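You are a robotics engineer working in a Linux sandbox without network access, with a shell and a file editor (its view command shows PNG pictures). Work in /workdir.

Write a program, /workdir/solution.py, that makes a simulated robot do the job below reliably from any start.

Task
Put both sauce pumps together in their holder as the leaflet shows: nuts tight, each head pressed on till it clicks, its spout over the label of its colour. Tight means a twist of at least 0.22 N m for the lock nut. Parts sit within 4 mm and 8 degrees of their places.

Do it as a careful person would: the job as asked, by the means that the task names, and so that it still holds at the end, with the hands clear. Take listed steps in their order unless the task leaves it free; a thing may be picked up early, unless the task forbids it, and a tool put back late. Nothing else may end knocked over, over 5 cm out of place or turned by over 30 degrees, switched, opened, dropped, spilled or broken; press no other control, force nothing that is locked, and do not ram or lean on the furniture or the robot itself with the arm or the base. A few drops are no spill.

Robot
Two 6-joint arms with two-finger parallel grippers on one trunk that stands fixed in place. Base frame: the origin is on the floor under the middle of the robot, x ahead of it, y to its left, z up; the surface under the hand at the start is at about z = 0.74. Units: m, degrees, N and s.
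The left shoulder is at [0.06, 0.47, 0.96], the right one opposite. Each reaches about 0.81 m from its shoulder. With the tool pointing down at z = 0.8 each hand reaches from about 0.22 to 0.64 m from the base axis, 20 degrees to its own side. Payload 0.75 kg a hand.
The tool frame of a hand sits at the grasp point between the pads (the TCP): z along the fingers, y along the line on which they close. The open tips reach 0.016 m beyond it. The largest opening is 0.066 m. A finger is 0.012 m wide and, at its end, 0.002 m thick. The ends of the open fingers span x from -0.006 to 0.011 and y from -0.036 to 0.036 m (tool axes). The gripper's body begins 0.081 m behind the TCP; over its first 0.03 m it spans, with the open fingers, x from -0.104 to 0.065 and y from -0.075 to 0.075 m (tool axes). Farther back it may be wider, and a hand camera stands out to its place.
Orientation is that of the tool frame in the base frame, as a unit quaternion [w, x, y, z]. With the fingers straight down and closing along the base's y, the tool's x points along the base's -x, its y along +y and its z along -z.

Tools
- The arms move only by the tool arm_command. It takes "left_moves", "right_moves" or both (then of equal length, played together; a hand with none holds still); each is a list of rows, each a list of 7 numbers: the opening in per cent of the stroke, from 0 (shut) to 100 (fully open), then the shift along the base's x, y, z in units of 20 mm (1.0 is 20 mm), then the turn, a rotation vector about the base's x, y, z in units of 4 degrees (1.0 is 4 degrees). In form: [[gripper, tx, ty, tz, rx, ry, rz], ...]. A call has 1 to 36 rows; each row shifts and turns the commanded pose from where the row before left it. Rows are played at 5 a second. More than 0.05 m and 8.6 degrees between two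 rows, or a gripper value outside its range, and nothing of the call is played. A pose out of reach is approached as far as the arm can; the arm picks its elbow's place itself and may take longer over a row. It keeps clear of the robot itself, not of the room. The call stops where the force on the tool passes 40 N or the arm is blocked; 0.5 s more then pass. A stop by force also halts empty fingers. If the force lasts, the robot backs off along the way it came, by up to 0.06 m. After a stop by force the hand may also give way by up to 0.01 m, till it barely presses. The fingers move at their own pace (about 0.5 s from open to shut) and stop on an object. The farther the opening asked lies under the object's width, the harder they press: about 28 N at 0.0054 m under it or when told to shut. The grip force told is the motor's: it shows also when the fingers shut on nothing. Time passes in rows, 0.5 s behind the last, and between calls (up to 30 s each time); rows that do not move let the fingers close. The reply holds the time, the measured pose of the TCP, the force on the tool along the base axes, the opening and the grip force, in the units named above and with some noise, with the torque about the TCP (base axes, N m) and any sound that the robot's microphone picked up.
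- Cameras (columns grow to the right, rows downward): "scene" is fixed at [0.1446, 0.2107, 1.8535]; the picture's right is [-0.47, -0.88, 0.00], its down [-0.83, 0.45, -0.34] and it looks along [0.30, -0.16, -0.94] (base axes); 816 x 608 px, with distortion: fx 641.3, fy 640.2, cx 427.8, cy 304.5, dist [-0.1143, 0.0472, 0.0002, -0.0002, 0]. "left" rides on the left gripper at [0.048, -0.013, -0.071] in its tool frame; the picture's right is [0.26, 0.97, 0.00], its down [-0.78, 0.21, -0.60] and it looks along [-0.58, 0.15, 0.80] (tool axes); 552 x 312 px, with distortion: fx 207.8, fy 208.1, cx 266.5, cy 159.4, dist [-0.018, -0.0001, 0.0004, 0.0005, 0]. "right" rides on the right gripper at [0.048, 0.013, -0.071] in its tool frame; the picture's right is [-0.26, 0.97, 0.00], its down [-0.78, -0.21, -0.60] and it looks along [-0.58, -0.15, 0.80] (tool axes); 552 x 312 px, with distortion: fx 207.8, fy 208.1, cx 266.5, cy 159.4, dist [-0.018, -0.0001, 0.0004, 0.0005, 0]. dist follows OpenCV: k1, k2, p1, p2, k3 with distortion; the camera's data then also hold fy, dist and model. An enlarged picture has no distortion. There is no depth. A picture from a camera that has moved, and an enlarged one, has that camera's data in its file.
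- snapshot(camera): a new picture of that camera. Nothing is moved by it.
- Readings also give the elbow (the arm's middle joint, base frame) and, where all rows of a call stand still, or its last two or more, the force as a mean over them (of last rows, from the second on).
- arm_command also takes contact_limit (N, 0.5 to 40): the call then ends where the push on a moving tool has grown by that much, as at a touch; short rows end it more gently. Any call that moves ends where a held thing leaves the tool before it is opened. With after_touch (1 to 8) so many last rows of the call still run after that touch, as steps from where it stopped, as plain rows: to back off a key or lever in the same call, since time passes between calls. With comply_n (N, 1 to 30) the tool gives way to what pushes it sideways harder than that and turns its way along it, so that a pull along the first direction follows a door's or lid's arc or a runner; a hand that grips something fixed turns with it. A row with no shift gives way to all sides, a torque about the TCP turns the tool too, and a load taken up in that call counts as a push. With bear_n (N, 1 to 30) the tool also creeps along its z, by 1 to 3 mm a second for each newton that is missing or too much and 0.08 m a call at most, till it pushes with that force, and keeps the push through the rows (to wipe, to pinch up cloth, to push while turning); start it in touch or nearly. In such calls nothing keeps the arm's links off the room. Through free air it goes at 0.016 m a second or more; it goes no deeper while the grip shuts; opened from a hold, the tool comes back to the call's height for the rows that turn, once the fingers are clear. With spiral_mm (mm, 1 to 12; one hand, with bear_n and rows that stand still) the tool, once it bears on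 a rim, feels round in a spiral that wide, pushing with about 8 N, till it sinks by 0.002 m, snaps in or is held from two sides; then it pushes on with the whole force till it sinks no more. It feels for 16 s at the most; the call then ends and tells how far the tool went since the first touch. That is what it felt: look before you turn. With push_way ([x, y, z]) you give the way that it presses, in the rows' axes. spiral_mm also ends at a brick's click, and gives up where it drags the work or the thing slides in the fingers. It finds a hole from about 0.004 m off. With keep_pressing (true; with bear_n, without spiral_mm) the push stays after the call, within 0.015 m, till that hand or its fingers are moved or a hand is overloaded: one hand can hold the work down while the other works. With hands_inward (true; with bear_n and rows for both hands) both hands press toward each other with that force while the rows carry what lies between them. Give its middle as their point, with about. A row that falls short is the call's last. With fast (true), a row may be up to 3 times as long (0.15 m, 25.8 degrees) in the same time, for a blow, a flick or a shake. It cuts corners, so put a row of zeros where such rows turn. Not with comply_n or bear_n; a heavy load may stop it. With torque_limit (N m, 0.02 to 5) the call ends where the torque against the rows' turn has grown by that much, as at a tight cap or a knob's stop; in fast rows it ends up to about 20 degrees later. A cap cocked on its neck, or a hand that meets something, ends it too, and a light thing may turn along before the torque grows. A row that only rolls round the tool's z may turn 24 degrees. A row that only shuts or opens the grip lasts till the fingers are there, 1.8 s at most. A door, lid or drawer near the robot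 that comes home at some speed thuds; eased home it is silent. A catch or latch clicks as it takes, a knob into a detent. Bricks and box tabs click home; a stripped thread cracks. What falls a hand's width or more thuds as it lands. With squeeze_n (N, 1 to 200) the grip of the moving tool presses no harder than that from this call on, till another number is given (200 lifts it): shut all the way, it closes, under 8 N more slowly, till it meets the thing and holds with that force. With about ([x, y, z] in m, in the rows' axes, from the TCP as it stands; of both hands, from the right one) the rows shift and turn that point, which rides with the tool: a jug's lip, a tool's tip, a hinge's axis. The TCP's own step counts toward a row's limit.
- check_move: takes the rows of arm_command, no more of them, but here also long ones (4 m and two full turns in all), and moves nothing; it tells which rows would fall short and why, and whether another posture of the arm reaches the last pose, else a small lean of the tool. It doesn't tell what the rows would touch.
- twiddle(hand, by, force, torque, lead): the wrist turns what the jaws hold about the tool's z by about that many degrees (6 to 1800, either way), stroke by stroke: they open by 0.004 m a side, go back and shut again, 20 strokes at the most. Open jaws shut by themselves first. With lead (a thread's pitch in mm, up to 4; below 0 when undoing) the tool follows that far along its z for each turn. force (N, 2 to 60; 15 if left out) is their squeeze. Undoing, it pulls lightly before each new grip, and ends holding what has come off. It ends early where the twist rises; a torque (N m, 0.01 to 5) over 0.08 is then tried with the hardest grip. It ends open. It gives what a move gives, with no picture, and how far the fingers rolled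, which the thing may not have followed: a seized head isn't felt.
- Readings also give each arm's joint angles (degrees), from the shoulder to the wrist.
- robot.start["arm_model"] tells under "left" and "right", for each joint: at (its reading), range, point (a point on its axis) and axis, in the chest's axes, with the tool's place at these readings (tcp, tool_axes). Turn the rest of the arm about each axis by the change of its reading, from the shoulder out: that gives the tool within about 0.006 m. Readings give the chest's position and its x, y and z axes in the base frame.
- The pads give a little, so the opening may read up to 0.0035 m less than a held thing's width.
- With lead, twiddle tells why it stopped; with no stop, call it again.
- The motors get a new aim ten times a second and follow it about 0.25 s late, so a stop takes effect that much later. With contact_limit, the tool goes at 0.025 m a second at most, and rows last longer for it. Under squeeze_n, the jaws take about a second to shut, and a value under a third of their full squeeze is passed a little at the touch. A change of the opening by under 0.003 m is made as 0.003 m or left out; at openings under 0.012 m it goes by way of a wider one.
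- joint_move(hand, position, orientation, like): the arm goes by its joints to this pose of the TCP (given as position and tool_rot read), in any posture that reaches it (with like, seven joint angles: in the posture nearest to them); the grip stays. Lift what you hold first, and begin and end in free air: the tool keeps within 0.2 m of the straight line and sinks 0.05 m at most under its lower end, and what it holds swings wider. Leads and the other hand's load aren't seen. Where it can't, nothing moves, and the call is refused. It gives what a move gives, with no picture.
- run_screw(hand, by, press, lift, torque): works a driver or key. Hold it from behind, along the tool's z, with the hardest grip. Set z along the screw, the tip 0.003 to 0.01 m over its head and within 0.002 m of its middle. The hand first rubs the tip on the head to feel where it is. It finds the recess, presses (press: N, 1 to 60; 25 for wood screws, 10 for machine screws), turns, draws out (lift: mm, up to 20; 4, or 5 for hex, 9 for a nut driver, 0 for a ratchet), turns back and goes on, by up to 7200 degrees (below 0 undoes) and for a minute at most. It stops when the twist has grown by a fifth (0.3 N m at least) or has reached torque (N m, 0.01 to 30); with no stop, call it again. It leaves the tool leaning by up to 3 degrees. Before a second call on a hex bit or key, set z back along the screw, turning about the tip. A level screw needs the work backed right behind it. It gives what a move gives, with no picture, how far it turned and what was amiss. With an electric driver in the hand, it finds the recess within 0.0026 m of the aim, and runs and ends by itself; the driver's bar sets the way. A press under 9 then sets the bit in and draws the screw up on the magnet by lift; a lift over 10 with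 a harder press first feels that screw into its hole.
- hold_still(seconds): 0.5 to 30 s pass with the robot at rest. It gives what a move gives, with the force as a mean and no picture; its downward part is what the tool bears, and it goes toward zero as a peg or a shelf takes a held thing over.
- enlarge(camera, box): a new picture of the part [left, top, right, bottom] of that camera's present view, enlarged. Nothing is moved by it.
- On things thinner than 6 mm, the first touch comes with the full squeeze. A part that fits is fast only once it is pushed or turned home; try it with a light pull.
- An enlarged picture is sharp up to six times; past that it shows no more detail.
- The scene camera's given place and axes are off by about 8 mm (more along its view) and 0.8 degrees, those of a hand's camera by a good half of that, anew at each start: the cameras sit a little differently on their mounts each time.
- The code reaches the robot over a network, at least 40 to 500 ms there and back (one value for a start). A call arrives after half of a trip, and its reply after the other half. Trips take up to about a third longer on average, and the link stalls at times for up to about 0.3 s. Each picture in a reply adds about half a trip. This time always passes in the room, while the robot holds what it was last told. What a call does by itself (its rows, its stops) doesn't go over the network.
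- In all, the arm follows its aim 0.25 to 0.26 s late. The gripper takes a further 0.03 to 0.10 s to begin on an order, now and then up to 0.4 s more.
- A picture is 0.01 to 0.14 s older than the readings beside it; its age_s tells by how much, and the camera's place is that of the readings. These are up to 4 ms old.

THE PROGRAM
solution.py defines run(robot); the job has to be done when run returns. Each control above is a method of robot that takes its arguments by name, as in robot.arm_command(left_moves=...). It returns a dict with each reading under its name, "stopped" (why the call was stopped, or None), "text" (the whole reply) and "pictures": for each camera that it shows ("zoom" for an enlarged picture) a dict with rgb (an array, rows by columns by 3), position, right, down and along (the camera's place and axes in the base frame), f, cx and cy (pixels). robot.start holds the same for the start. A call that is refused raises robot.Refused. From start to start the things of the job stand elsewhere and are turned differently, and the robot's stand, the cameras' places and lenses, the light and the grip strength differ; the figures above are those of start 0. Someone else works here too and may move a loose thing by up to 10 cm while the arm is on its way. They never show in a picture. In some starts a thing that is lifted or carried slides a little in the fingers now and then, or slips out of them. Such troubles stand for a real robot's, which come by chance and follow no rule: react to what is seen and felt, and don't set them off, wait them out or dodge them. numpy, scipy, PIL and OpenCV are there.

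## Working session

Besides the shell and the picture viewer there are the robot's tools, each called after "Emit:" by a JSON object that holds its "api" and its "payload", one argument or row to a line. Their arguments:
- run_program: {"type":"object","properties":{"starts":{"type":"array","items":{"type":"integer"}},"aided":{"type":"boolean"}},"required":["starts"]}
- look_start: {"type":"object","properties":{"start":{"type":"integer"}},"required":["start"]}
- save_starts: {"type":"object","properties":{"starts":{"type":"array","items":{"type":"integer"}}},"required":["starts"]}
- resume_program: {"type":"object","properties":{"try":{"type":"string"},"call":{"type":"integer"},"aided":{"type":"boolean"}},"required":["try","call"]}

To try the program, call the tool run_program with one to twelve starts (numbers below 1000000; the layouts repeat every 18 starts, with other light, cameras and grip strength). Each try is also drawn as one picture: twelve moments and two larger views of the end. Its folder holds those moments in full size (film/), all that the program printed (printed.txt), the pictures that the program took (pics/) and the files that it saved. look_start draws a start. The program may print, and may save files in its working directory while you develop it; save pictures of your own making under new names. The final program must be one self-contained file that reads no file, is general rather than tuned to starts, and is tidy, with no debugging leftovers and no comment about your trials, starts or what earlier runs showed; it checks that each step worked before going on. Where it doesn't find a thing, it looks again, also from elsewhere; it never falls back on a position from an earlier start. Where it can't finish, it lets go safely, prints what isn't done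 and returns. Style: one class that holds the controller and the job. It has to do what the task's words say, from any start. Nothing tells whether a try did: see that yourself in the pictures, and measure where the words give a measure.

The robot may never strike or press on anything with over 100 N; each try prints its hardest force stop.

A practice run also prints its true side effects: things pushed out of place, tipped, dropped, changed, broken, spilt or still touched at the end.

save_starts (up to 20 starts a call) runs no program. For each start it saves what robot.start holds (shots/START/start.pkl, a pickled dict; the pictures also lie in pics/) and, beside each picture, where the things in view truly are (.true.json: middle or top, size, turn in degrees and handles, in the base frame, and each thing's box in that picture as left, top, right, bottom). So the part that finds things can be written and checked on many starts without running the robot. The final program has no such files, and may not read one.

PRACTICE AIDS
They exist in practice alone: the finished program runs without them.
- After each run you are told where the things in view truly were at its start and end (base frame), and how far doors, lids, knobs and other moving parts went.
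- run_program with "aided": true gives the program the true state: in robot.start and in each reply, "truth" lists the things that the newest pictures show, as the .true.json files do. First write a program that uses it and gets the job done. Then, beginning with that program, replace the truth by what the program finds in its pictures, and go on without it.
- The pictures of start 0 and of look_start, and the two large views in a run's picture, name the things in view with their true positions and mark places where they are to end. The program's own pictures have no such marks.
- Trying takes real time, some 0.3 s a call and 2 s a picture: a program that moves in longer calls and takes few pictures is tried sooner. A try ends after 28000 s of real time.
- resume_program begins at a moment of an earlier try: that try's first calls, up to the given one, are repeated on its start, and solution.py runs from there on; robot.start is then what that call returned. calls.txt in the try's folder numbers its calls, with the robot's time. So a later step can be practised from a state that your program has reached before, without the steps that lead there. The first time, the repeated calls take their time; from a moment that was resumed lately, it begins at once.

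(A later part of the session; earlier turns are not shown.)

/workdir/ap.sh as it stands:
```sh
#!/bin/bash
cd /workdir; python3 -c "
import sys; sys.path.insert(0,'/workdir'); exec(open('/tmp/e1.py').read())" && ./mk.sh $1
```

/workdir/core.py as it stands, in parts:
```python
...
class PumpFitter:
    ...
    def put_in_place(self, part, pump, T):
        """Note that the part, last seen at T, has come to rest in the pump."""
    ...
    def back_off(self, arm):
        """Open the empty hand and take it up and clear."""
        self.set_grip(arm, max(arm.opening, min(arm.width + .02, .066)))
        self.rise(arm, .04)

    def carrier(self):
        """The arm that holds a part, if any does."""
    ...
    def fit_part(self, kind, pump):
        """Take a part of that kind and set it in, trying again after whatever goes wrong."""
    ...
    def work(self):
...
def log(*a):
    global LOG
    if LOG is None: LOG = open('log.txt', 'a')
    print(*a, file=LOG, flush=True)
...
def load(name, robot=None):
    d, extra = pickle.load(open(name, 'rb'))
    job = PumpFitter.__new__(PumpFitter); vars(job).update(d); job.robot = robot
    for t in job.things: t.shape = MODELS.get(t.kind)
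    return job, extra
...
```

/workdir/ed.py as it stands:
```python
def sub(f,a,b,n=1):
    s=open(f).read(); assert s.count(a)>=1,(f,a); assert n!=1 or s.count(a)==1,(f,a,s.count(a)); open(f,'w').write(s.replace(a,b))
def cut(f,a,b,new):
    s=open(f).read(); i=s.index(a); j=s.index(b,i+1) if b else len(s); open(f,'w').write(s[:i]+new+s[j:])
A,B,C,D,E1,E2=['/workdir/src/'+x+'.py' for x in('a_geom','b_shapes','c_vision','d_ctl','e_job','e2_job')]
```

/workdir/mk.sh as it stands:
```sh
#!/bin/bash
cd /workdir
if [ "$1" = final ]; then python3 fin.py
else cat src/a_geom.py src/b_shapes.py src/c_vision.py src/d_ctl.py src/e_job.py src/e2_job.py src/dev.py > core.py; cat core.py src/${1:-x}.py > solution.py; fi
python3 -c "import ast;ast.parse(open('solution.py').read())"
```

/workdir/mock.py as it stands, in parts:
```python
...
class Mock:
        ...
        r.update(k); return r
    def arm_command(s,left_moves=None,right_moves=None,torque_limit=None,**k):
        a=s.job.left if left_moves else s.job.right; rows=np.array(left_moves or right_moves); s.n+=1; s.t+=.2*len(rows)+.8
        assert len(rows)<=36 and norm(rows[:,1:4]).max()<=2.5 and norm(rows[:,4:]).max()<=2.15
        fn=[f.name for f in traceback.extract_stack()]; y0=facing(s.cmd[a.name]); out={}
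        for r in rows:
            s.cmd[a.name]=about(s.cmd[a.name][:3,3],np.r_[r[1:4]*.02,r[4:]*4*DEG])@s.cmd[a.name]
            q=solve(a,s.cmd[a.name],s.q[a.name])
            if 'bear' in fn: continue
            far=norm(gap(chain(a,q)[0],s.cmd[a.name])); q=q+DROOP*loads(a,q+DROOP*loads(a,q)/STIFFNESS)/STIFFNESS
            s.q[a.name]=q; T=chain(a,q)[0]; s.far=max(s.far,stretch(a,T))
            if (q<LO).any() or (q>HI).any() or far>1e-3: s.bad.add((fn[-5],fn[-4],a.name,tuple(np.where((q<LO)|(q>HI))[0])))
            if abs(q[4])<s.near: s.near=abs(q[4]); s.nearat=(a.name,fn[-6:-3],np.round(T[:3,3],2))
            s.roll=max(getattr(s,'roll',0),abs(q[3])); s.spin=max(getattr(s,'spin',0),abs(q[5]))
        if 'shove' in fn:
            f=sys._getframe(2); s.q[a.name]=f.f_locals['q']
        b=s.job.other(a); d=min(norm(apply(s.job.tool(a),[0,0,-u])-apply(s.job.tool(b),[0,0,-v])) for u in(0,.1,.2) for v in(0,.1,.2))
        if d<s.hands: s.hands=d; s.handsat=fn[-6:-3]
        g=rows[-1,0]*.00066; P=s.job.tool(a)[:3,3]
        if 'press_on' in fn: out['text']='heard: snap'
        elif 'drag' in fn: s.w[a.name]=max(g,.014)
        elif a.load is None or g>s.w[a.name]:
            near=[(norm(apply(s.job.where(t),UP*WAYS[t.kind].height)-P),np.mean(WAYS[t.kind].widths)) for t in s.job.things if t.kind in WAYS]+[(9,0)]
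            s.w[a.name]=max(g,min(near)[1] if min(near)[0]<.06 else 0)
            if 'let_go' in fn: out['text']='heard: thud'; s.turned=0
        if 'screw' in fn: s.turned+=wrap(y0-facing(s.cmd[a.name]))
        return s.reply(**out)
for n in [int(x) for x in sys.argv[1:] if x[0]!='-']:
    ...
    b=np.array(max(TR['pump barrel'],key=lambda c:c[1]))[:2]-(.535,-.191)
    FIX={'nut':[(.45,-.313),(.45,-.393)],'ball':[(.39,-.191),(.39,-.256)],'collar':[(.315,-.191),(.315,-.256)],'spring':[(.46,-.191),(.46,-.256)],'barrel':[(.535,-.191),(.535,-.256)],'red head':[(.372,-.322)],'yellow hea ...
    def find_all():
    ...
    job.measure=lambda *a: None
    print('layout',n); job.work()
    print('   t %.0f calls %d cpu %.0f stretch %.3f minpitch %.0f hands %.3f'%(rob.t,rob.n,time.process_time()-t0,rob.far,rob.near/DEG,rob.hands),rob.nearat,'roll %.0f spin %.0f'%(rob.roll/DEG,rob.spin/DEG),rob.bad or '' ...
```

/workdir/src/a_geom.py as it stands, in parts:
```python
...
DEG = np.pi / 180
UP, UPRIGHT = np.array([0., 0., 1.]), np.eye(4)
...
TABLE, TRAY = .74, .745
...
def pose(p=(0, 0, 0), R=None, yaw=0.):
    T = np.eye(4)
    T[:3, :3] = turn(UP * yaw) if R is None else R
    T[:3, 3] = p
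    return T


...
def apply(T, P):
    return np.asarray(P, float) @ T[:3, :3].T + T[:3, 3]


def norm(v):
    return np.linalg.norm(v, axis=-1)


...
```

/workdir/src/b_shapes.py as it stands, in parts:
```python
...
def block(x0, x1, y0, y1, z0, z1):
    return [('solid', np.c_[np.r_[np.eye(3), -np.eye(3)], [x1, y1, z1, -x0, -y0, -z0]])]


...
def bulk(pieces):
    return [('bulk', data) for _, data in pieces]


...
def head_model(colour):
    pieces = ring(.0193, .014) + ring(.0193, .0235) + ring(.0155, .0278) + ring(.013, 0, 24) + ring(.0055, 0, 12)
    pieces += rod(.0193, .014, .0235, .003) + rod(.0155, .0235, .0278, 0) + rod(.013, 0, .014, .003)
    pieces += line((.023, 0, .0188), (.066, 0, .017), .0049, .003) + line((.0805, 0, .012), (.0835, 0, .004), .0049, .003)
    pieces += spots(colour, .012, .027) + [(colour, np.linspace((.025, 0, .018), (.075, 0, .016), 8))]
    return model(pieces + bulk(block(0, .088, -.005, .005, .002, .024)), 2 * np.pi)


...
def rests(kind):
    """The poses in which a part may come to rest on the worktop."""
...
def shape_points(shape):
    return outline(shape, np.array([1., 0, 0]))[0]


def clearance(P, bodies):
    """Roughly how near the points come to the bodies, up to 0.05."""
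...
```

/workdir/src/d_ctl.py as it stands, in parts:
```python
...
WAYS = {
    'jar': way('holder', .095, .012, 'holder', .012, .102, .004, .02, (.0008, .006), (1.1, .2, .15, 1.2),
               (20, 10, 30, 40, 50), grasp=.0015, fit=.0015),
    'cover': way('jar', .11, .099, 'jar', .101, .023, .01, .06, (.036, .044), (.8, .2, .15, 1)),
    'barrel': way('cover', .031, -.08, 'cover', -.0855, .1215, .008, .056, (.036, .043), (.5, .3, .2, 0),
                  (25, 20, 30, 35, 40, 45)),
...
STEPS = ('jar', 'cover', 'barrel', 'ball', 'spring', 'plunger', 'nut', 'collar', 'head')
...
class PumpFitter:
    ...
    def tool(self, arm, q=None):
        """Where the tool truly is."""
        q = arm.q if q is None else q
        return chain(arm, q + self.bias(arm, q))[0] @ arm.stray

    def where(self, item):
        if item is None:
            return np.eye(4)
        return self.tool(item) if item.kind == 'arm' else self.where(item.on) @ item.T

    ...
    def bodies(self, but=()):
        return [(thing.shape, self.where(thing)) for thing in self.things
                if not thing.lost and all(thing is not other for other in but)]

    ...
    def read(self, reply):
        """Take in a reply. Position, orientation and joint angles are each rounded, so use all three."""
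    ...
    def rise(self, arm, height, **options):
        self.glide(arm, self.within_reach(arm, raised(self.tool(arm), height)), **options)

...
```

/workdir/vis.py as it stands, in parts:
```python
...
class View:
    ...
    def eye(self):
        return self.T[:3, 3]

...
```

```bash
cd /workdir
sed -i 's/^for n in \[int(x) for x in sys.argv\[1:\] if x\[0\]!=.-.\]:/def setup(n):/' mock.py && python3 - <<'E'
s=open('/workdir/mock.py').read()
a=s.index("    print('layout',n); job.work()")
s=s[:a]+'''    return rob,job
def report(rob,t0):
    print('   t %.0f calls %d cpu %.0f stretch %.3f minpitch %.0f hands %.3f'%(rob.t,rob.n,time.process_time()-t0,rob.far,rob.near/DEG,rob.hands),rob.nearat,'roll %.0f spin %.0f'%(rob.roll/DEG,rob.spin/DEG),rob.bad or '',flush=True)
if __name__=='__main__':
  for n in [int(x) for x in sys.argv[1:] if x[0]!='-']:
    t0=time.process_time(); rob,job=setup(n); print('layout',n); job.work(); report(rob,t0)
'''
s=s.replace("near=[(norm(apply(s.job.where(t),UP*WAYS[t.kind].height)-P),np.mean(WAYS[t.kind].widths)) for t in s.job.things if t.kind in WAYS]+[(9,0)]",
"near=[(norm(apply(s.job.where(t),UP*WAYS[t.kind].height)-P),np.mean(WAYS[t.kind].widths)) for t in s.job.things if t.kind in WAYS]+[(9,0)]\n            if 'shut_on' in fn:\n                f=sys._getframe()\n                while f.f_code.co_name!='shut_on': f=f.f_back\n                near=[(0,np.mean(f.f_locals['grip'].widths))]")
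open('/workdir/mock.py','w').write(s)
E
cat > mock2.py <<'E'
# fallen parts: spare hold, meeting, hand-over, insertion (kinematics only)
import mock
from mock import *
def prefill(job,upto):
    for step in STEPS[:STEPS.index(upto)]:
        for i,pump in enumerate(job.pumps): job.put_in_place(job.parts[step][i],pump,np.eye(4))
kinds=sys.argv[1].split(','); 
for kind in kinds:
  kind=kind.replace('_',' ')
  for ri,rest in list(enumerate(rests(kind)))[2:]:
    for seed in range(int(sys.argv[2]),int(sys.argv[3])):
        rng=np.random.default_rng(seed*7+ri); t0=time.process_time()
        rob,job=setup([0,2,5,6,7,8,9,10,13,14,16][(seed+ri)%11]); job.find_all(); prefill(job,kind.split()[-1]); pump=job.pumps[kind=='yellow head']
        part=job.parts[kind][0]
        if len(job.parts[kind])>1: job.put_in_place(job.parts[kind][1],job.pumps[1],np.eye(4))
        for _ in range(200):
            T=pose(part.T[:3,3]*[1,1,0]+[*rng.normal(0,.05,2),TRAY],yaw=rng.uniform(0,6.3))@rest
            if clearance(apply(T,shape_points(part.shape)),job.bodies([part]))>.005: break
        part.T=T; print(kind,ri,seed,T[:3,3],flush=True)
        rob.near=9; rob.hands=9
        core.log=(lambda *a: print(*a)) if V else (lambda *a: print('    ',*a) if any(k in str(a[0]) for k in('TROUBLE','spare','meeting')) else None)
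        try: job.fit_part(kind,pump)
        except Exception as e: print('   FAIL',e); traceback.print_exc() if not isinstance(e,RuntimeError) else 0
        report(rob,t0)
E
./mk.sh x && timeout 500 python3 mock2.py red_head 0 2
```

```text
red head 2 0 [ 0.38 -0.35  0.77]
       meeting 72 cost 0.9
       spare hold right 2.2152927449664164 (0.05, 0, 0.018) 15
       meeting 72 cost 0.9
   t 178 calls 47 cpu 6 stretch 0.578 minpitch 33 hands 0.058 ('right', ['watch', 'travel', 'glide'], array([ 0.36, -0.09,  1.02])) roll 77 spin 108 
red head 2 1 [ 0.33 -0.31  0.77]
       meeting 72 cost 1.8
       spare hold right 0.01957657161285861 (0.05, 0, 0.018) 15
       meeting 72 cost 1.8
   t 175 calls 47 cpu 6 stretch 0.585 minpitch 32 hands 0.047 ('right', ['watch', 'travel', 'glide'], array([ 0.33, -0.18,  1.01])) roll 94 spin 108 
red head 3 0 [ 0.49 -0.44  0.76]
Setting in the red head: the red head is out of reach.
     TROUBLE the red head is out of reach
Setting in the red head: the red head is out of reach.
     TROUBLE the red head is out of reach
Setting in the red head: the red head is out of reach.
     TROUBLE the red head is out of reach
Setting in the red head: the red head is out of reach.
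     TROUBLE the red head is out of reach
Setting in the red head: the red head is out of reach.
     TROUBLE the red head is out of reach
Setting in the red head: the red head is out of reach.
     TROUBLE the red head is out of reach
Setting in the red head: the red head is out of reach.
     TROUBLE the red head is out of reach
Setting in the red head: the red head is out of reach.
     TROUBLE the red head is out of reach
   FAIL the red head could not be set in
   t 133 calls 48 cpu 2 stretch 0.604 minpitch 76 hands 0.800 ('right', ['<module>', 'fit_part', 'back_off'], array([ 0.33, -0.4 ,  1.04])) roll 7 spin 108 {('rise', 'glide', 'left', (np.int64(4),)), ('rise', 'glide', 'right', (np.int64(4),))}
red head 3 1 [ 0.33 -0.35  0.76]
Setting in the red head: the red head is out of reach.
     TROUBLE the red head is out of reach
Setting in the red head: the red head is out of reach.
     TROUBLE the red head is out of reach
Setting in the red head: the red head is out of reach.
     TROUBLE the red head is out of reach
Setting in the red head: the red head is out of reach.
     TROUBLE the red head is out of reach
Setting in the red head: the red head is out of reach.
     TROUBLE the red head is out of reach
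Setting in the red head: the red head is out of reach.
     TROUBLE the red head is out of reach
Setting in the red head: the red head is out of reach.
     TROUBLE the red head is out of reach
Setting in the red head: the red head is out of reach.
     TROUBLE the red head is out of reach
   FAIL the red head could not be set in
   t 133 calls 48 cpu 2 stretch 0.604 minpitch 76 hands 0.800 ('left', ['<module>', 'fit_part', 'back_off'], array([0.33, 0.4 , 1.04])) roll 7 spin 108 {('rise', 'glide', 'left', (np.int64(4),)), ('rise', 'glide', 'right', (np.int64(4),))}
red head 4 0 [ 0.34 -0.35  0.76]
Setting in the red head: the red head is out of reach.
     TROUBLE the red head is out of reach
Setting in the red head: the red head is out of reach.
     TROUBLE the red head is out of reach
Setting in the red head: the red head is out of reach.
     TROUBLE the red head is out of reach
Setting in the red head: the red head is out of reach.
     TROUBLE the red head is out of reach
Setting in the red head: the red head is out of reach.
     TROUBLE the red head is out of reach
Setting in the red head: the red head is out of reach.
     TROUBLE the red head is out of reach
Setting in the red head: the red head is out of reach.
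     TROUBLE the red head is out of reach
Setting in the red head: the red head is out of reach.
     TROUBLE the red head is out of reach
   FAIL the red head could not be set in
   t 133 calls 48 cpu 2 stretch 0.604 minpitch 76 hands 0.800 ('left', ['<module>', 'fit_part', 'back_off'], array([0.33, 0.4 , 1.04])) roll 7 spin 108 {('rise', 'glide', 'left', (np.int64(4),)), ('rise', 'glide', 'right', (np.int64(4),))}
red head 4 1 [ 0.36 -0.24  0.76]
Setting in the red head: the red head is out of reach.
     TROUBLE the red head is out of reach
Setting in the red head: the red head is out of reach.
     TROUBLE the red head is out of reach
Setting in the red head: the red head is out of reach.
     TROUBLE the red head is out of reach
Setting in the red head: the red head is out of reach.
     TROUBLE the red head is out of reach
Setting in the red head: the red head is out of reach.
     TROUBLE the red head is out of reach
Setting in the red head: the red head is out of reach.
     TROUBLE the red head is out of reach
Setting in the red head: the red head is out of reach.
     TROUBLE the red head is out of reach
Setting in the red head: the red head is out of reach.
     TROUBLE the red head is out of reach
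   FAIL the red head could not be set in
   t 133 calls 48 cpu 2 stretch 0.604 minpitch 76 hands 0.800 ('right', ['<module>', 'fit_part', 'back_off'], array([ 0.33, -0.4 ,  1.04])) roll 7 spin 108 {('rise', 'glide', 'left', (np.int64(4),)), ('rise', 'glide', 'right', (np.int64(4),))}
```

```bash
cd /workdir && cat > /tmp/e1.py <<'E'
from ed import *
sub(B,"bulk(block(0, .088, -.005, .005, .002, .024))","bulk(block(0, .075, -.005, .005, .012, .024) + block(.07, .088, -.005, .005, .002, .022))")
sub(E2,"""        self.rise(arm, .04)

    def carrier""","""        if self.tool(arm)[2, 3] < 1.02:
            self.rise(arm, .04)

    def carrier""")
E
./ap.sh x && sed -i 's/    def arm_command(s,left_moves/    def arm_command(s,left_moves/' mock.py && cat > /tmp/f.sh <<'E'
#!/bin/bash
cd /workdir; python3 mock2.py "$@" | grep -v "^Setting" | uniq | cut -c1-220
E
chmod +x /tmp/f.sh; (/tmp/f.sh red_head,nut,collar 0 3 > /tmp/a.txt &  /tmp/f.sh barrel,plunger,spring 0 3 > /tmp/b.txt; wait); cat /tmp/a.txt /tmp/b.txt
```

```text
red head 2 0 [ 0.38 -0.35  0.77]
       meeting 72 cost 0.9
       spare hold right 2.2152927449664164 (0.05, 0, 0.018) 15
       meeting 72 cost 0.9
   t 178 calls 47 cpu 6 stretch 0.578 minpitch 33 hands 0.058 ('right', ['watch', 'travel', 'glide'], array([ 0.36, -0.09,  1.02])) roll 77 spin 108 
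red head 2 1 [ 0.33 -0.31  0.77]
       meeting 72 cost 1.8
       spare hold right 0.01957657161285861 (0.05, 0, 0.018) 15
       meeting 72 cost 1.8
   t 175 calls 47 cpu 7 stretch 0.585 minpitch 32 hands 0.047 ('right', ['watch', 'travel', 'glide'], array([ 0.33, -0.18,  1.01])) roll 94 spin 108 
red head 2 2 [ 0.34 -0.29  0.77]
       meeting 72 cost 1.1
       spare hold right 0.00044102576884565544 (0.05, 0, 0.018) 15
       meeting 72 cost 1.1
   t 179 calls 47 cpu 6 stretch 0.573 minpitch 45 hands 0.057 ('right', ['watch', 'travel', 'glide'], array([ 0.28, -0.12,  1.01])) roll 75 spin 108 
red head 3 0 [ 0.49 -0.44  0.76]
       meeting 28 cost 2.2
       spare hold right 1.3752059261395335 (0.05, 0, 0.018) 15
       meeting 28 cost 2.2
   t 183 calls 47 cpu 5 stretch 0.567 minpitch 32 hands 0.062 ('left', ['hand_over', 'take_over', 'glide'], array([0.36, 0.02, 1.12])) roll 64 spin 110 
red head 3 1 [ 0.33 -0.35  0.76]
       meeting 18 cost 2.0
       spare hold right 1.8826809554687736 (0.05, 0, 0.018) 0
       meeting 18 cost 2.0
   t 183 calls 49 cpu 4 stretch 0.570 minpitch 29 hands 0.057 ('right', ['shut_on', 'settle_at', 'approach'], array([ 0.34, -0.4 ,  0.77])) roll 65 spin 116 
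red head 3 2 [ 0.43 -0.32  0.76]
       meeting 0 cost 20.0
       meeting 8 cost 1.6
       spare hold right 0.0026763871995924104 (0.05, 0, 0.018) 0
       meeting 8 cost 1.6
   t 171 calls 47 cpu 3 stretch 0.585 minpitch 32 hands 0.054 ('left', ['hand_over', 'take_over', 'glide'], array([0.37, 0.02, 1.11])) roll 53 spin 108 
red head 4 0 [ 0.34 -0.35  0.76]
       meeting 28 cost 1.1
       spare hold right 0.23486175055371705 (0.05, 0, 0.018) 15
       meeting 28 cost 1.1
   t 168 calls 47 cpu 4 stretch 0.571 minpitch 32 hands 0.060 ('right', ['watch', 'travel', 'glide'], array([ 0.33, -0.18,  1.01])) roll 48 spin 108 
red head 4 1 [ 0.36 -0.24  0.76]
       meeting 0 cost 20.0
       meeting 8 cost 1.2
       spare hold right 0.0021006591124610504 (0.05, 0, 0.018) 0
       meeting 8 cost 1.2
   t 172 calls 47 cpu 3 stretch 0.585 minpitch 30 hands 0.055 ('right', ['fit_part', 'hand_over', 'reorient'], array([ 0.44, -0.02,  1.08])) roll 54 spin 108 
red head 4 2 [ 0.31 -0.2   0.76]
       meeting 0 cost 20.0
       meeting 8 cost 1.5
       spare hold right 0.15649346904765238 (0.05, 0, 0.018) 0
       meeting 8 cost 1.5
   t 171 calls 47 cpu 3 stretch 0.551 minpitch 29 hands 0.053 ('right', ['fit_part', 'hand_over', 'reorient'], array([ 0.37, -0.02,  1.09])) roll 51 spin 108 
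nut 2 0 [ 0.46 -0.34  0.77]
       meeting 130 cost 0.9
       spare hold right 0.0078114851374841065 [0.   0.   0.01] 15
       meeting 130 cost 0.9
   t 180 calls 47 cpu 7 stretch 0.578 minpitch 29 hands 0.031 ('right', ['watch', 'travel', 'glide'], array([ 0.36, -0.09,  1.  ])) roll 77 spin 108 
nut 2 1 [ 0.48 -0.26  0.77]
       meeting 130 cost 1.1
       spare hold right 0.011269443989178821 [0.   0.   0.01] 15
       meeting 130 cost 1.1
   t 180 calls 47 cpu 8 stretch 0.580 minpitch 28 hands 0.031 ('right', ['watch', 'travel', 'glide'], array([ 0.33, -0.18,  0.99])) roll 73 spin 108 
nut 2 2 [ 0.42 -0.28  0.77]
       meeting 130 cost 1.1
       spare hold right 0.0036841739104020725 [0.   0.   0.01] 15
       meeting 130 cost 1.1
   t 179 calls 47 cpu 8 stretch 0.565 minpitch 31 hands 0.031 ('right', ['watch', 'travel', 'glide'], array([ 0.3 , -0.15,  0.99])) roll 73 spin 108 
nut 3 0 [ 0.55 -0.43  0.77]
       meeting 0 cost 20.0
       meeting 32 cost 1.4
       spare hold right 1.9246367408612683 [0.   0.   0.01] 15
       meeting 32 cost 0.5
   t 174 calls 47 cpu 6 stretch 0.580 minpitch 28 hands 0.024 ('right', ['watch', 'travel', 'glide'], array([ 0.33, -0.18,  0.99])) roll 50 spin 108 
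nut 3 1 [ 0.46 -0.33  0.77]
       meeting 0 cost 20.0
       meeting 32 cost 1.0
       spare hold right 0.2466669129989274 [0.   0.   0.01] 15
       meeting 32 cost 1.0
   t 181 calls 47 cpu 6 stretch 0.583 minpitch 29 hands 0.024 ('right', ['shut_on', 'settle_at', 'approach'], array([ 0.45, -0.33,  0.78])) roll 51 spin 112 
nut 3 2 [ 0.52 -0.29  0.77]
       meeting 68 cost 1.0
       spare hold right 2.4443445898338603e-07 [0.   0.   0.01] 15
       meeting 68 cost 1.0
   t 179 calls 47 cpu 6 stretch 0.588 minpitch 28 hands 0.027 ('right', ['watch', 'travel', 'glide'], array([ 0.31, -0.21,  0.99])) roll 59 spin 108 
nut 4 0 [ 0.43 -0.32  0.77]
       meeting 68 cost 0.6
       spare hold right 0.23994937471363892 [0.   0.   0.01] 15
       meeting 68 cost 0.6
   t 179 calls 47 cpu 6 stretch 0.583 minpitch 31 hands 0.027 ('left', ['hand_over', 'take_over', 'glide'], array([0.35, 0.01, 1.1 ])) roll 59 spin 108 
nut 4 1 [ 0.44 -0.25  0.77]
       meeting 0 cost 20.0
       meeting 32 cost 0.7
       spare hold right 0.015000008172930507 [0.   0.   0.01] 15
       meeting 32 cost 1.3
   t 172 calls 47 cpu 5 stretch 0.598 minpitch 27 hands 0.024 ('right', ['shut_on', 'settle_at', 'approach'], array([ 0.44, -0.25,  0.78])) roll 51 spin 108 
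nut 4 2 [ 0.43 -0.36  0.77]
       meeting 68 cost 0.4
       spare hold right 2.939975296271994 [0.   0.   0.01] 15
       meeting 68 cost 0.4
   t 181 calls 47 cpu 6 stretch 0.551 minpitch 31 hands 0.027 ('left', ['hand_over', 'take_over', 'glide'], array([0.35, 0.01, 1.1 ])) roll 59 spin 108 
collar 2 0 [ 0.32 -0.21  0.76]
       meeting 38 cost 1.4
       spare hold right 1.5058688314555875 [0.   0.   0.01] 15
       meeting 38 cost 1.4
   t 183 calls 47 cpu 5 stretch 0.578 minpitch 30 hands 0.026 ('left', ['hand_over', 'take_over', 'glide'], array([0.43, 0.01, 1.1 ])) roll 56 spin 108 
collar 2 1 [ 0.28 -0.17  0.76]
       meeting 0 cost 20.0
     TROUBLE the collar is out of reach
       meeting 0 cost 20.0
     TROUBLE the collar is out of reach
       meeting 0 cost 20.0
     TROUBLE the collar is out of reach
       meeting 0 cost 20.0
     TROUBLE the collar is out of reach
       meeting 0 cost 20.0
     TROUBLE the collar is out of reach
       meeting 0 cost 20.0
     TROUBLE the collar is out of reach
       meeting 0 cost 20.0
     TROUBLE the collar is out of reach
       meeting 0 cost 20.0
     TROUBLE the collar is out of reach
   FAIL the collar could not be set in
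   t 102 calls 34 cpu 11 stretch 0.557 minpitch 76 hands 0.800 ('right', ['<module>', 'fit_part', 'back_off'], array([ 0.33, -0.4 ,  1.04])) roll 7 spin 108 
collar 2 2 [ 0.28 -0.16  0.76]
       meeting 10 cost 2.9
       spare hold right 0.6162376319273317 [0.   0.   0.01] 15
       meeting 10 cost 2.5
   t 170 calls 47 cpu 3 stretch 0.577 minpitch 20 hands 0.023 ('right', ['shut_on', 'settle_at', 'approach'], array([ 0.28, -0.16,  0.76])) roll 48 spin 108 
barrel 2 0 [ 0.52 -0.16  0.76]
       meeting 176 cost 0.2
       spare hold right 3.0705924667064366 [0.   0.   0.04] 15
       meeting 176 cost 0.2
   t 181 calls 47 cpu 8 stretch 0.578 minpitch 38 hands 0.094 ('left', ['hand_over', 'take_over', 'glide'], array([0.39, 0.01, 1.12])) roll 54 spin 108 
barrel 2 1 [ 0.51 -0.1   0.76]
       meeting 104 cost 0.7
       spare hold right 2.241073000595283 [0.   0.   0.06] 20
       meeting 104 cost 0.7
   t 174 calls 47 cpu 8 stretch 0.575 minpitch 30 hands 0.068 ('right', ['fit_part', 'hand_over', 'reorient'], array([ 0.34, -0.01,  1.07])) roll 49 spin 108 
barrel 2 2 [ 0.52 -0.11  0.76]
       meeting 216 cost 0.6
       spare hold right 1.2539899550521312 [0.   0.   0.06] 36
       meeting 216 cost 0.6
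   t 174 calls 47 cpu 7 stretch 0.576 minpitch 21 hands 0.073 ('right', ['shut_on', 'settle_at', 'approach'], array([ 0.58, -0.1 ,  0.77])) roll 49 spin 108 
barrel 3 0 [ 0.66 -0.38  0.76]
       meeting 216 cost 1.0
       spare hold right 3.998925957178168 [0.   0.   0.04] 25
       meeting 216 cost 1.0
   t 183 calls 47 cpu 8 stretch 0.572 minpitch 33 hands 0.099 ('left', ['hand_over', 'take_over', 'glide'], array([0.32, 0.02, 1.1 ])) roll 61 spin 108 
barrel 3 1 [ 0.59 -0.16  0.76]
       meeting 76 cost 0.7
       spare hold right 0.11496394599509437 [0.   0.   0.06] 15
       meeting 76 cost 0.7
   t 178 calls 47 cpu 7 stretch 0.576 minpitch 34 hands 0.069 ('left', ['hand_over', 'take_over', 'glide'], array([0.4 , 0.  , 1.11])) roll 56 spin 108 
barrel 3 2 [ 0.53 -0.2   0.76]
       meeting 172 cost 0.9
       spare hold right 0.017367919284143284 [0.   0.   0.06] 15
       meeting 172 cost 0.9
   t 173 calls 47 cpu 7 stretch 0.585 minpitch 35 hands 0.071 ('right', ['fit_part', 'hand_over', 'reorient'], array([ 0.33, -0.02,  1.08])) roll 46 spin 108 
plunger 2 0 [ 0.51 -0.34  0.76]
       meeting 63 cost 0.1
       spare hold right 2.4475784340301416 [0.   0.   0.01] 15
       meeting 63 cost 0.1
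   t 173 calls 47 cpu 7 stretch 0.578 minpitch 30 hands 0.055 ('right', ['fit_part', 'hand_over', 'reorient'], array([ 0.35, -0.01,  1.08])) roll 48 spin 108 
plunger 2 1 [ 0.52 -0.24  0.76]
       meeting 63 cost 0.5
       spare hold right 0.8460736684275153 [0.   0.   0.01] 15
       meeting 63 cost 0.5
   t 171 calls 47 cpu 7 stretch 0.571 minpitch 41 hands 0.055 ('right', ['watch', 'travel', 'glide'], array([ 0.34, -0.17,  0.99])) roll 42 spin 108 
plunger 2 2 [ 0.54 -0.24  0.76]
       meeting 97 cost 0.2
       spare hold right 0.08419224060091766 [0.   0.   0.01] 0
       meeting 97 cost 0.2
   t 172 calls 47 cpu 7 stretch 0.574 minpitch 32 hands 0.058 ('right', ['fit_part', 'hand_over', 'reorient'], array([ 0.34, -0.01,  1.08])) roll 48 spin 108 
plunger 3 0 [ 0.65 -0.5   0.76]
       meeting 47 cost 0.6
       spare hold right 1.5106620446070826 [0.   0.   0.01] 30
       meeting 47 cost 0.6
   t 178 calls 47 cpu 6 stretch 0.571 minpitch 37 hands 0.056 ('left', ['hand_over', 'take_over', 'glide'], array([0.41, 0.  , 1.11])) roll 54 spin 108 
plunger 3 1 [ 0.58 -0.3   0.76]
       meeting 166 cost 0.5
       spare hold right 0.274395441814884 [0.   0.   0.01] 0
       meeting 166 cost 0.5
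   t 177 calls 47 cpu 7 stretch 0.574 minpitch 31 hands 0.062 ('left', ['hand_over', 'take_over', 'glide'], array([0.33, 0.01, 1.1 ])) roll 63 spin 108 
plunger 3 2 [ 0.48 -0.48  0.76]
       meeting 63 cost 0.7
       spare hold right 0.1393591393147922 [0.   0.   0.01] 15
       meeting 63 cost 0.7
   t 171 calls 47 cpu 6 stretch 0.585 minpitch 40 hands 0.055 ('right', ['watch', 'travel', 'glide'], array([ 0.32, -0.2 ,  0.99])) roll 41 spin 108 
spring 2 0 [ 0.46 -0.19  0.76]
       meeting 73 cost 0.2
       spare hold right 2.3820354636082137 [0.   0.   0.01] 15
       meeting 73 cost 0.2
   t 180 calls 47 cpu 6 stretch 0.578 minpitch 32 hands 0.047 ('left', ['hand_over', 'take_over', 'glide'], array([0.41, 0.01, 1.11])) roll 57 spin 108 
spring 2 1 [ 0.44 -0.16  0.76]
       meeting 132 cost 0.6
       spare hold right 1.1606555213507304 [0.   0.   0.01] 20
       meeting 132 cost 0.6
   t 179 calls 47 cpu 6 stretch 0.567 minpitch 36 hands 0.049 ('left', ['hand_over', 'take_over', 'glide'], array([0.34, 0.01, 1.1 ])) roll 57 spin 108 
spring 2 2 [ 0.41 -0.18  0.76]
       meeting 132 cost 0.1
       spare hold right 0.9550026670486965 [0.   0.   0.01] 15
       meeting 132 cost 0.1
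   t 173 calls 47 cpu 6 stretch 0.570 minpitch 27 hands 0.048 ('right', ['shut_on', 'settle_at', 'approach'], array([ 0.41, -0.17,  0.76])) roll 48 spin 108 
```

```bash
cd /workdir && ls runs | tr '\n' ' '; echo; grep -l "slipped out" runs/*/log.txt runs/*/printed.txt 2>/dev/null; echo; grep -H "^STOP" runs/03[2-5]*/log.txt runs/029*/log.txt | cut -c1-230 | head -50; sed -n 605,622p runs/036_start9005/calls.txt | cut -c1-250
```

```text
001_start0 004_start0 005_start0 006_start0 007_start0 007_start7 008_start0 009_start0 010_start0 011_start0 012_start0 012_start21 013_start21 014_start21 015_start21 016_start21 017_start0 018_start0 019_start0 020_start0 021_start1 021_start11 021_start14 021_start3 021_start4 021_start8 022_start0 023_start0 024_start0 025_start0 026_start0 027_start180 027_start181 027_start183 027_start185 027_start188 027_start193 027_start194 027_start197 028_start180 028_start181 028_start183 028_start185 028_start193 029_start180 029_start181 029_start182 029_start184 029_start186 029_start187 029_start189 029_start190 029_start191 029_start192 029_start195 029_start196 030_start0 031_start181 031_start183 031_start184 031_start191 031_start192 031_start195 031_start197 032_start199 032_start209 032_start210 032_start213 032_start215 033_start209 033_start210 033_start213 033_start215 034_start199 034_start209 034_start213 034_start215 034_start233 035_start360 035_start362 035_start364 035_start365 035_start366 035_start367 035_start368 035_start369 035_start373 035_start374 035_start375 035_start377 036_start7201 036_start7203 036_start7210 036_start7211 036_start7212 036_start7216 036_start9002 036_start9005 036_start9007 036_start9009 036_start9014 036_start9015 038_start0 038_start2 038_start5 038_start6 038_start7 038_start9 
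runs/032_start209/log.txt
runs/038_start9/log.txt
runs/036_start7216/printed.txt
runs/036_start9005/printed.txt

runs/032_start209/log.txt:STOP 742 stopped in row 9 (right hand): the held thing left the tool; the commanded pose is now the measured one ['heard: thud'] 0.0659 0.0
runs/032_start209/log.txt:STOP 810 stopped in row 10 (right hand): the force on the tool passed its limit at 42 N (the readings are from after the stop); the commanded pose is now the measured one [] 0.0659 0.056
runs/032_start209/log.txt:STOP 813 stopped in row 11 (right hand): the force on the tool passed its limit at 42 N (the readings are from after the stop); the commanded pose is now the measured one [] 0.0659 0.056
runs/032_start209/log.txt:STOP 815 stopped in row 12 (right hand): the force on the tool passed its limit at 40 N (the readings are from after the stop); the commanded pose is now the measured one [] 0.0659 0.056
runs/032_start213/log.txt:STOP 62 stopped in row 6 (left hand): the arm was blocked; the commanded pose is now the measured one [] 0.0269 0.066
runs/032_start213/log.txt:STOP 93 stopped in row 4 (left hand): the arm was blocked; the commanded pose is now the measured one [] 0.0269 0.066
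runs/032_start213/log.txt:STOP 125 stopped in row 5 (left hand): the arm was blocked; the commanded pose is now the measured one [] 0.0269 0.066
runs/032_start215/log.txt:STOP 759 stopped in row 3 (right hand): the arm was blocked (hand on something outside); the commanded pose is now the measured one [] 0.066 0.0
runs/032_start215/log.txt:STOP 784 stopped in row 4 (right hand): the arm was blocked (hand on something outside); the commanded pose is now the measured one [] 0.066 0.0
runs/032_start215/log.txt:STOP 808 stopped in row 6 (right hand): the arm was blocked (hand on something outside); the commanded pose is now the measured one [] 0.066 0.0
runs/032_start215/log.txt:STOP 832 stopped in row 6 (right hand): the arm was blocked (hand on something outside); the commanded pose is now the measured one [] 0.066 0.0
runs/033_start209/log.txt:STOP 97 stopped in row 3 (right hand): the arm was blocked (hand on something outside); the commanded pose is now the measured one [] 0.0661 0.0
runs/033_start210/log.txt:STOP 74 stopped in row 6 (left hand): the arm was blocked (hand on something outside); the commanded pose is now the measured one [] 0.0 0.0659
runs/033_start213/log.txt:STOP 76 stopped in row 7 (right hand): the arm was blocked (hand on something outside); the commanded pose is now the measured one [] 0.066 0.0
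runs/033_start215/log.txt:STOP 73 stopped in row 16 (right hand): the force on the tool passed its limit at 56 N (the readings are from after the stop); the commanded pose is now the measured one [] 0.066 0.0
runs/035_start375/log.txt:STOP 95 stopped in row 12 (left hand): the force on the tool passed its limit at 42 N (the readings are from after the stop); the commanded pose is now the measured one [] 0.02 0.0661
runs/035_start375/log.txt:STOP 102 stopped in row 8 (left hand): the force on the tool passed its limit at 43 N (the readings are from after the stop); the commanded pose is now the measured one [] 0.02 0.0661
runs/035_start377/log.txt:STOP 750 stopped in row 6 (left hand): the arm was blocked (hand on something outside); the commanded pose is now the measured one [] 0.0 0.0562
runs/029_start191/log.txt:STOP 66 stopped in row 5 (left hand): the arm was blocked; the commanded pose is now the measured one [] 0.0269 0.0659
runs/029_start191/log.txt:STOP 830 stopped in row 5 (right hand): the arm was blocked (hand on something outside); the commanded pose is now the measured one [] 0.0656 0.0659
runs/029_start191/log.txt:STOP 831 stopped in row 8 (right hand): the arm was blocked (hand on something outside); the commanded pose is now the measured one [] 0.0656 0.0659
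runs/029_start191/log.txt:STOP 832 stopped in row 8 (right hand): the arm was blocked (hand on something outside); the commanded pose is now the measured one [] 0.0656 0.0659
runs/029_start191/log.txt:STOP 833 stopped in row 7 (right hand): the arm was blocked (hand on something outside); the commanded pose is now the measured one [] 0.0656 0.0659
runs/029_start191/log.txt:STOP 834 stopped in row 8 (right hand): the arm was blocked (hand on something outside); the commanded pose is now the measured one [] 0.0656 0.0659
runs/029_start191/log.txt:STOP 835 stopped in row 8 (right hand): the arm was blocked (hand on something outside); the commanded pose is now the measured one [] 0.0656 0.0659
runs/029_start191/log.txt:STOP 836 stopped in row 7 (right hand): the arm was blocked (hand on something outside); the commanded pose is now the measured one [] 0.0656 0.0659
runs/029_start191/log.txt:STOP 837 stopped in row 8 (right hand): the arm was blocked (hand on something outside); the commanded pose is now the measured one [] 0.0656 0.0659
runs/029_start191/log.txt:STOP 839 stopped in row 4 (right hand): the arm was blocked (hand on something outside); the commanded pose is now the measured one [] 0.0656 0.0659
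runs/029_start191/log.txt:STOP 840 stopped in row 8 (right hand): the arm was blocked (hand on something outside); the commanded pose is now the measured one [] 0.0656 0.0659
runs/029_start191/log.txt:STOP 842 stopped in row 8 (right hand): the arm was blocked (hand on something outside); the commanded pose is now the measured one [] 0.0656 0.0659
runs/029_start191/log.txt:STOP 843 stopped in row 8 (right hand): the arm was blocked (hand on something outside); the commanded pose is now the measured one [] 0.0656 0.0659
runs/029_start191/log.txt:STOP 844 stopped in row 8 (right hand): the arm was blocked (hand on something outside); the commanded pose is now the measured one [] 0.0656 0.0659
runs/029_start191/log.txt:STOP 846 stopped in row 5 (right hand): the arm was blocked (hand on something outside); the commanded pose is now the measured one [] 0.0656 0.0659
runs/029_start191/log.txt:STOP 847 stopped in row 8 (right hand): the arm was blocked (hand on something outside); the commanded pose is now the measured one [] 0.0656 0.0659
runs/029_start191/log.txt:STOP 848 stopped in row 7 (right hand): the arm was blocked (hand on something outside); the commanded pose is now the measured one [] 0.0656 0.0659
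runs/029_start191/log.txt:STOP 849 stopped in row 7 (right hand): the arm was blocked (hand on something outside); the commanded pose is now the measured one [] 0.0656 0.0659
runs/029_start191/log.txt:STOP 850 stopped in row 8 (right hand): the arm was blocked (hand on something outside); the commanded pose is now the measured one [] 0.0656 0.0659
runs/029_start191/log.txt:STOP 851 stopped in row 8 (right hand): the arm was blocked (hand on something outside); the commanded pose is now the measured one [] 0.0656 0.0659
runs/029_start191/log.txt:STOP 852 stopped in row 7 (right hand): the arm was blocked (hand on something outside); the commanded pose is now the measured one [] 0.0656 0.0659
runs/029_start191/log.txt:STOP 853 stopped in row 7 (right hand): the arm was blocked (hand on something outside); the commanded pose is now the measured one [] 0.0656 0.0659
runs/029_start191/log.txt:STOP 854 stopped in row 7 (right hand): the arm was blocked (hand on something outside); the commanded pose is now the measured one [] 0.0656 0.0659
runs/029_start191/log.txt:STOP 855 stopped in row 7 (right hand): the arm was blocked (hand on something outside); the commanded pose is now the measured one [] 0.0656 0.0659
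runs/029_start191/log.txt:STOP 856 stopped in row 7 (right hand): the arm was blocked (hand on something outside); the commanded pose is now the measured one [] 0.0656 0.0659
runs/029_start191/log.txt:STOP 857 stopped in row 8 (right hand): the arm was blocked (hand on something outside); the commanded pose is now the measured one [] 0.0656 0.0659
runs/029_start191/log.txt:STOP 858 stopped in row 8 (right hand): the arm was blocked (hand on something outside); the commanded pose is now the measured one [] 0.0656 0.0659
runs/029_start195/log.txt:STOP 844 stopped in row 6 (left hand): the arm was blocked (hand on something outside); the commanded pose is now the measured one [] 0.0659 0.066
605 1401.5 s arm_command
606 1401.7 s enlarge
607 1402.1 s enlarge
608 1409.7 s arm_command
609 1409.8 s enlarge
610 1413.0 s arm_command
611 1413.1 s enlarge
612 1416.8 s arm_command
613 1418.3 s arm_command
614 1419.2 s arm_command
615 1421.2 s arm_command
616 1422.7 s arm_command
617 1424.8 s arm_command
618 1428.7 s arm_command
619 1432.0 s arm_command
620 1432.2 s enlarge
621 1435.1 s arm_command
622 1435.3 s enlarge
```

```bash
cd /workdir && python3 - <<'E'
import pickle
def calls(p):
    f=open(p,'rb')
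    while True:
        try: yield pickle.load(f)
        except EOFError: return
for c in calls('runs/032_start209/calls.pkl'):
    if 734<=c[0]<=744: print(c[0],c[1],c[4][-4:],len(list(c[2].values())[0]),c[3]['t'],c[3]['right_position'],c[3]['right_grip_width'],c[3]['right_finger_force'],c[3].get('stopped'))
E
grep -n -B14 -A6 "STOP 742" runs/032_start209/log.txt | cut -c1-200; cat runs/036_start9005/printed.txt; cat runs/036_start7216/printed.txt; grep -c "moved" runs/035*/log.txt
```

```text
734 arm_command ['pick', 'glide', 'follow', 'play'] 11 1681.9 [0.3682, -0.4222, 0.778] 0.0554 0.0 None
736 arm_command ['settle_at', 'approach', 'follow', 'play'] 12 1685.4 [0.3685, -0.4211, 0.7684] 0.0554 0.0 None
737 arm_command ['fit_part', 'pick', 'set_grip', 'play'] 3 1686.8 [0.3686, -0.421, 0.7684] 0.0362 33.3 None
738 arm_command ['fit_part', 'pick', 'set_grip', 'play'] 1 1687.6 [0.3687, -0.421, 0.7685] 0.0362 33.3 None
739 arm_command ['rise', 'glide', 'follow', 'play'] 7 1689.7 [0.37, -0.4214, 0.8036] 0.0362 32.7 None
741 arm_command ['travel', 'glide', 'follow', 'play'] 14 1693.6 [0.3698, -0.4215, 0.8038] 0.0362 32.3 None
742 arm_command ['travel', 'glide', 'follow', 'play'] 36 1696.2 [0.3704, -0.425, 1.0121] 0.0 25.7 stopped in row 9 (right hand): the held thing left the tool; the commanded pose is now the measured one
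743 arm_command ['fit_part', 'back_off', 'set_grip', 'play'] 3 1697.6 [0.3703, -0.4251, 1.0123] 0.02 0.1 None
744 arm_command ['rise', 'glide', 'follow', 'play'] 7 1699.7 [0.3709, -0.4251, 1.0521] 0.02 0.1 None
611-   look 723 r cover none  T[2 -2 -0 y-3 t0 z0.853]
612-   look 723 r red head 0.90 n97 s0.5 [ 0.1  0.3 -0.3 -0.5 -0.4 -0.6] 
613-   look 731 r nut none  T[-4 -122 0 y-88 t0 z0.874]
614-   look 731 r red head 0.89 n72 s1.0 [ 1.   0.4 -1.  -0.2 -0.2 -0. ] 
615-  spout error -0.4 
616-== mark head_red call 731 t 1672 07:11:31 cpu 76 rss 266
617-  hold cost 1.8 tilt 30
618-      moved yellow head (0.73, 3.4)
619-   look 733 r yellow head 0.86 n120 s4.2 [ 1.6 -1.6 -0.2  0.6  0.6  0. ] 
620-      colour 0.94
621-   look 735 r yellow head 0.83 n118 s2.0 [-0.1  0.4  0.1  0.2  0.1 -0. ] 
622-      colour 0.94
623-  shut 0.0362 33.3 [-0.49  0.3  -0.62  0.08 -0.12 -0.27]
624-   look 740 r yellow head 0.84 n88 s0.8 [-0.2  0.1  0.6  0.5  0.2  0.3] 
625:STOP 742 stopped in row 9 (right hand): the held thing left the tool; the commanded pose is now the measured one ['heard: thud'] 0.0659 0.0
626-TROUBLE the yellow head slipped out of the fingers
627-yellow head [0.85 0.77 0.89 0.76 0.82] colour 0.97 score 0.83 [ 453.25 -410.08  738.14] False
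628-yellow head [0.86 0.77 0.91 0.79 0.85] colour 0.97 score 0.85 [ 451.09 -407.27  740.08] False
629-yellow head [0.85 0.76 0.87 0.78 0.84] colour 0.97 score 0.83 [ 455.42 -413.31  735.91] False
630-yellow head [0.   0.   0.48 0.61] colour 0.53 score 0.27 [ 434.43 -399.73  745.09] True
631-  hold cost 1.5 tilt 30
Setting in the jar: the jar is not where it was.
The nut of the red pump is tight; it bore a twist of 0.51 N m.
The nut of the yellow pump is tight; it bore a twist of 0.44 N m.
Setting in the red head: the red head slipped out of the fingers.
Setting in the red head: the red head is not where it was.
Setting in the red head: the red head is not where it was.
Setting in the red head: the red head is not where it was.
Setting in the red head: the red head is not where it was.
Setting in the red head: the red head is not where it was.
Stopped because the red head is not where it was. Not done: head of the red pump, head of the yellow pump.
Setting in the jar: the jar caught on the holder.
Setting in the cover: the cover slipped out of the fingers.
The nut of the yellow pump is tight; it bore a twist of 0.54 N m.
The nut of the red pump is tight; it bore a twist of 0.37 N m.
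Both pumps are put together.
runs/035_start360/log.txt:12
runs/035_start362/log.txt:16
runs/035_start364/log.txt:7
runs/035_start365/log.txt:7
runs/035_start366/log.txt:13
runs/035_start367/log.txt:22
runs/035_start368/log.txt:22
runs/035_start369/log.txt:4
runs/035_start373/log.txt:7
runs/035_start374/log.txt:7
runs/035_start375/log.txt:9
runs/035_start377/log.txt:3
```

```bash
cd /workdir && cat ed.py; cat mont.py; cat /tmp/a.txt | head -0; ls v/f*.png; python3 - <<'E'
import glob,re
for d in sorted(glob.glob('/workdir/runs/038_*')):
    print(d)
    for l in open(d+'/log.txt'):
        if l.startswith('SPILL') or l.startswith('pic') or 'truth' in l: print('  ',l.strip()[:140])
E
```

```text
def sub(f,a,b,n=1):
    s=open(f).read(); assert s.count(a)>=1,(f,a); assert n!=1 or s.count(a)==1,(f,a,s.count(a)); open(f,'w').write(s.replace(a,b))
def cut(f,a,b,new):
    s=open(f).read(); i=s.index(a); j=s.index(b,i+1) if b else len(s); open(f,'w').write(s[:i]+new+s[j:])
A,B,C,D,E1,E2=['/workdir/src/'+x+'.py' for x in('a_geom','b_shapes','c_vision','d_ctl','e_job','e2_job')]
import sys, numpy as np
from PIL import Image, ImageDraw
def mont(files, out, cols, scale=1.0, labels=None):
    ims=[Image.open(f).convert('RGB') if isinstance(f,str) else Image.fromarray(f) for f in files]
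    ims=[i.resize((int(i.width*scale),int(i.height*scale)),Image.LANCZOS) if scale!=1 else i for i in ims]
    w=max(i.width for i in ims); h=max(i.height for i in ims)
    rows=(len(ims)+cols-1)//cols
    M=Image.new('RGB',(w*cols,h*rows))
    d=ImageDraw.Draw(M)
    for k,i in enumerate(ims):
        M.paste(i,((k%cols)*w,(k//cols)*h))
        l = labels[k] if labels else (files[k][-32:] if isinstance(files[k],str) else str(k))
        d.text(((k%cols)*w+3,(k//cols)*h+3),l,fill=(255,255,0))
    M.save(out)
if __name__=='__main__':
    mont(sys.argv[4:],sys.argv[1],int(sys.argv[2]),float(sys.argv[3]))
v/f0.png
v/f2.png
v/f5.png
v/f6.png
v/f7.png
v/f9.png
/workdir/runs/038_start0
   SPILL jar [0.55 0.4  0.79] h 0.13
   truth square sauce jar [0.54, 0.394, 0.8] 175.0 0 [0.745, 0.855]
   truth square sauce jar [0.533, 0.255, 0.8] -92.0 0 [0.745, 0.855]
   pic 56
   SPILL barrel [ 0.5  -0.53  0.84] h 0.19
   truth pump barrel [0.494, -0.419, 0.768] -170.0 92 [0.737, 0.798]
   truth pump barrel [0.535, -0.256, 0.808] -90.0 0 [0.745, 0.871]
   pic 72
   SPILL nut [ 0.42 -0.43  0.84] h 0.09
   truth lock nut [0.45, -0.313, 0.757] -90.0 0 [0.745, 0.77]
   pic 90
   SPILL red head [ 0.32 -0.37  0.8 ] h 0.05
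   pic 106
   SPILL collar [ 0.55 -0.14  0.84] h 0.07
   truth portion collar [0.511, 0.152, 0.75] -161.0 90 [0.736, 0.765]
   truth portion collar [0.315, -0.256, 0.752] -90.0 0 [0.745, 0.759]
   pic 123
/workdir/runs/038_start2
   SPILL jar [0.41 0.1  0.86] h 0.15
   truth square sauce jar [0.53, 0.386, 0.8] -98.0 0 [0.745, 0.855]
   truth square sauce jar [0.393, 0.168, 0.801] -151.0 69 [0.738, 0.863]
   pic 55
   SPILL barrel [ 0.49 -0.51  0.82] h 0.17
   truth pump barrel [0.519, -0.447, 0.766] 177.0 80 [0.726, 0.806]
   truth pump barrel [0.521, -0.258, 0.808] -88.0 0 [0.745, 0.871]
   pic 71
   SPILL nut [ 0.54 -0.15  0.83] h 0.06
   truth lock nut [0.438, -0.318, 0.757] -88.0 0 [0.745, 0.77]
   pic 86
   SPILL red head [ 0.35 -0.38  0.82] h 0.06
   pic 102
   SPILL collar [ 0.47 -0.38  0.81] h 0.05
   truth portion collar [0.299, -0.201, 0.752] -88.0 0 [0.745, 0.759]
   truth portion collar [0.498, -0.419, 0.752] 165.0 180 [0.745, 0.759]
   pic 117
/workdir/runs/038_start5
   SPILL cover [0.33 0.47 0.86] h 0.10
   truth jar cover [0.338, 0.464, 0.765] 50.0 5 [0.744, 0.786]
   truth jar cover [0.361, 0.29, 0.76] -90.0 0 [0.745, 0.776]
   pic 56
   SPILL plunger [ 0.55 -0.43  0.81] h 0.10
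   truth pump plunger [0.508, -0.416, 0.759] -51.0 95 [0.738, 0.781]
   truth pump plunger [0.498, -0.486, 0.79] 132.0 0 [0.74, 0.84]
   pic 72
   SPILL spring [ 0.54 -0.3   0.86] h 0.15
   truth return spring [0.46, -0.19, 0.775] -89.0 0 [0.745, 0.805]
   truth return spring [0.522, -0.34, 0.767] 11.0 111 [0.742, 0.791]
   pic 91
   SPILL yellow head [ 0.35 -0.4   0.81] h 0.06
   pic 106
   SPILL nut [ 0.43 -0.49  0.82] h 0.07
   truth lock nut [0.452, -0.311, 0.757] -89.0 0 [0.745, 0.77]
   pic 122
/workdir/runs/038_start6
   SPILL jar [0.55 0.22 0.83] h 0.17
   truth square sauce jar [0.53, 0.39, 0.8] 65.0 0 [0.745, 0.855]
   truth square sauce jar [0.562, 0.224, 0.805] -132.0 6 [0.745, 0.866]
   pic 55
   SPILL barrel [ 0.51 -0.45  0.8 ] h 0.15
   truth pump barrel [0.516, -0.551, 0.758] 9.0 88 [0.731, 0.786]
   truth pump barrel [0.535, -0.256, 0.808] -90.0 0 [0.745, 0.871]
   pic 72
   SPILL nut [ 0.53 -0.16  0.84] h 0.05
   truth lock nut [0.45, -0.313, 0.757] -90.0 0 [0.745, 0.77]
   pic 89
   SPILL red head [ 0.31 -0.36  0.85] h 0.10
   pic 105
   SPILL collar [ 0.42 -0.42  0.83] h 0.06
   truth portion collar [0.404, -0.356, 0.752] 163.0 0 [0.745, 0.759]
   truth portion collar [0.315, -0.256, 0.752] -90.0 0 [0.745, 0.759]
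   pic 123
/workdir/runs/038_start7
   SPILL cover [0.37 0.2  0.86] h 0.11
   truth jar cover [0.378, 0.379, 0.76] -161.0 0 [0.745, 0.776]
   truth jar cover [0.367, 0.206, 0.765] -105.0 6 [0.744, 0.786]
   pic 55
   SPILL plunger [ 0.31 -0.4   0.86] h 0.15
   truth pump plunger [0.048, -0.406, 0.009] 100.0 95 [-0.011, 0.03]
   truth pump plunger [0.558, -0.473, 0.79] -131.0 0 [0.74, 0.84]
   pic 72
   SPILL spring [ 0.56 -0.37  0.8 ] h 0.09
   truth return spring [0.46, -0.191, 0.775] -90.0 0 [0.745, 0.805]
   truth return spring [0.558, -0.371, 0.775] -109.0 0 [0.745, 0.805]
   pic 91
   SPILL yellow head [ 0.57 -0.12  0.85] h 0.07
   pic 106
   SPILL nut [ 0.44 -0.47  0.82] h 0.06
   truth lock nut [0.45, -0.313, 0.757] -90.0 0 [0.745, 0.77]
   pic 124
/workdir/runs/038_start9
   SPILL cover [0.37 0.2  0.87] h 0.11
   truth jar cover [0.396, 0.384, 0.76] 179.0 0 [0.745, 0.776]
   truth jar cover [0.374, 0.202, 0.766] -95.0 8 [0.743, 0.789]
   pic 56
   SPILL plunger [ 0.51 -0.5   0.86] h 0.15
   truth pump plunger [0.457, -0.597, 0.749] 154.0 95 [0.729, 0.769]
   truth pump plunger [0.527, -0.472, 0.79] -105.0 0 [0.74, 0.84]
   pic 75
   SPILL yellow head [ 0.34 -0.45  0.84] h 0.09
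   pic 103
   SPILL nut [ 0.47 -0.12  0.87] h 0.11
   truth lock nut [0.498, -0.178, 0.772] 145.0 127 [0.739, 0.805]
   pic 120
```

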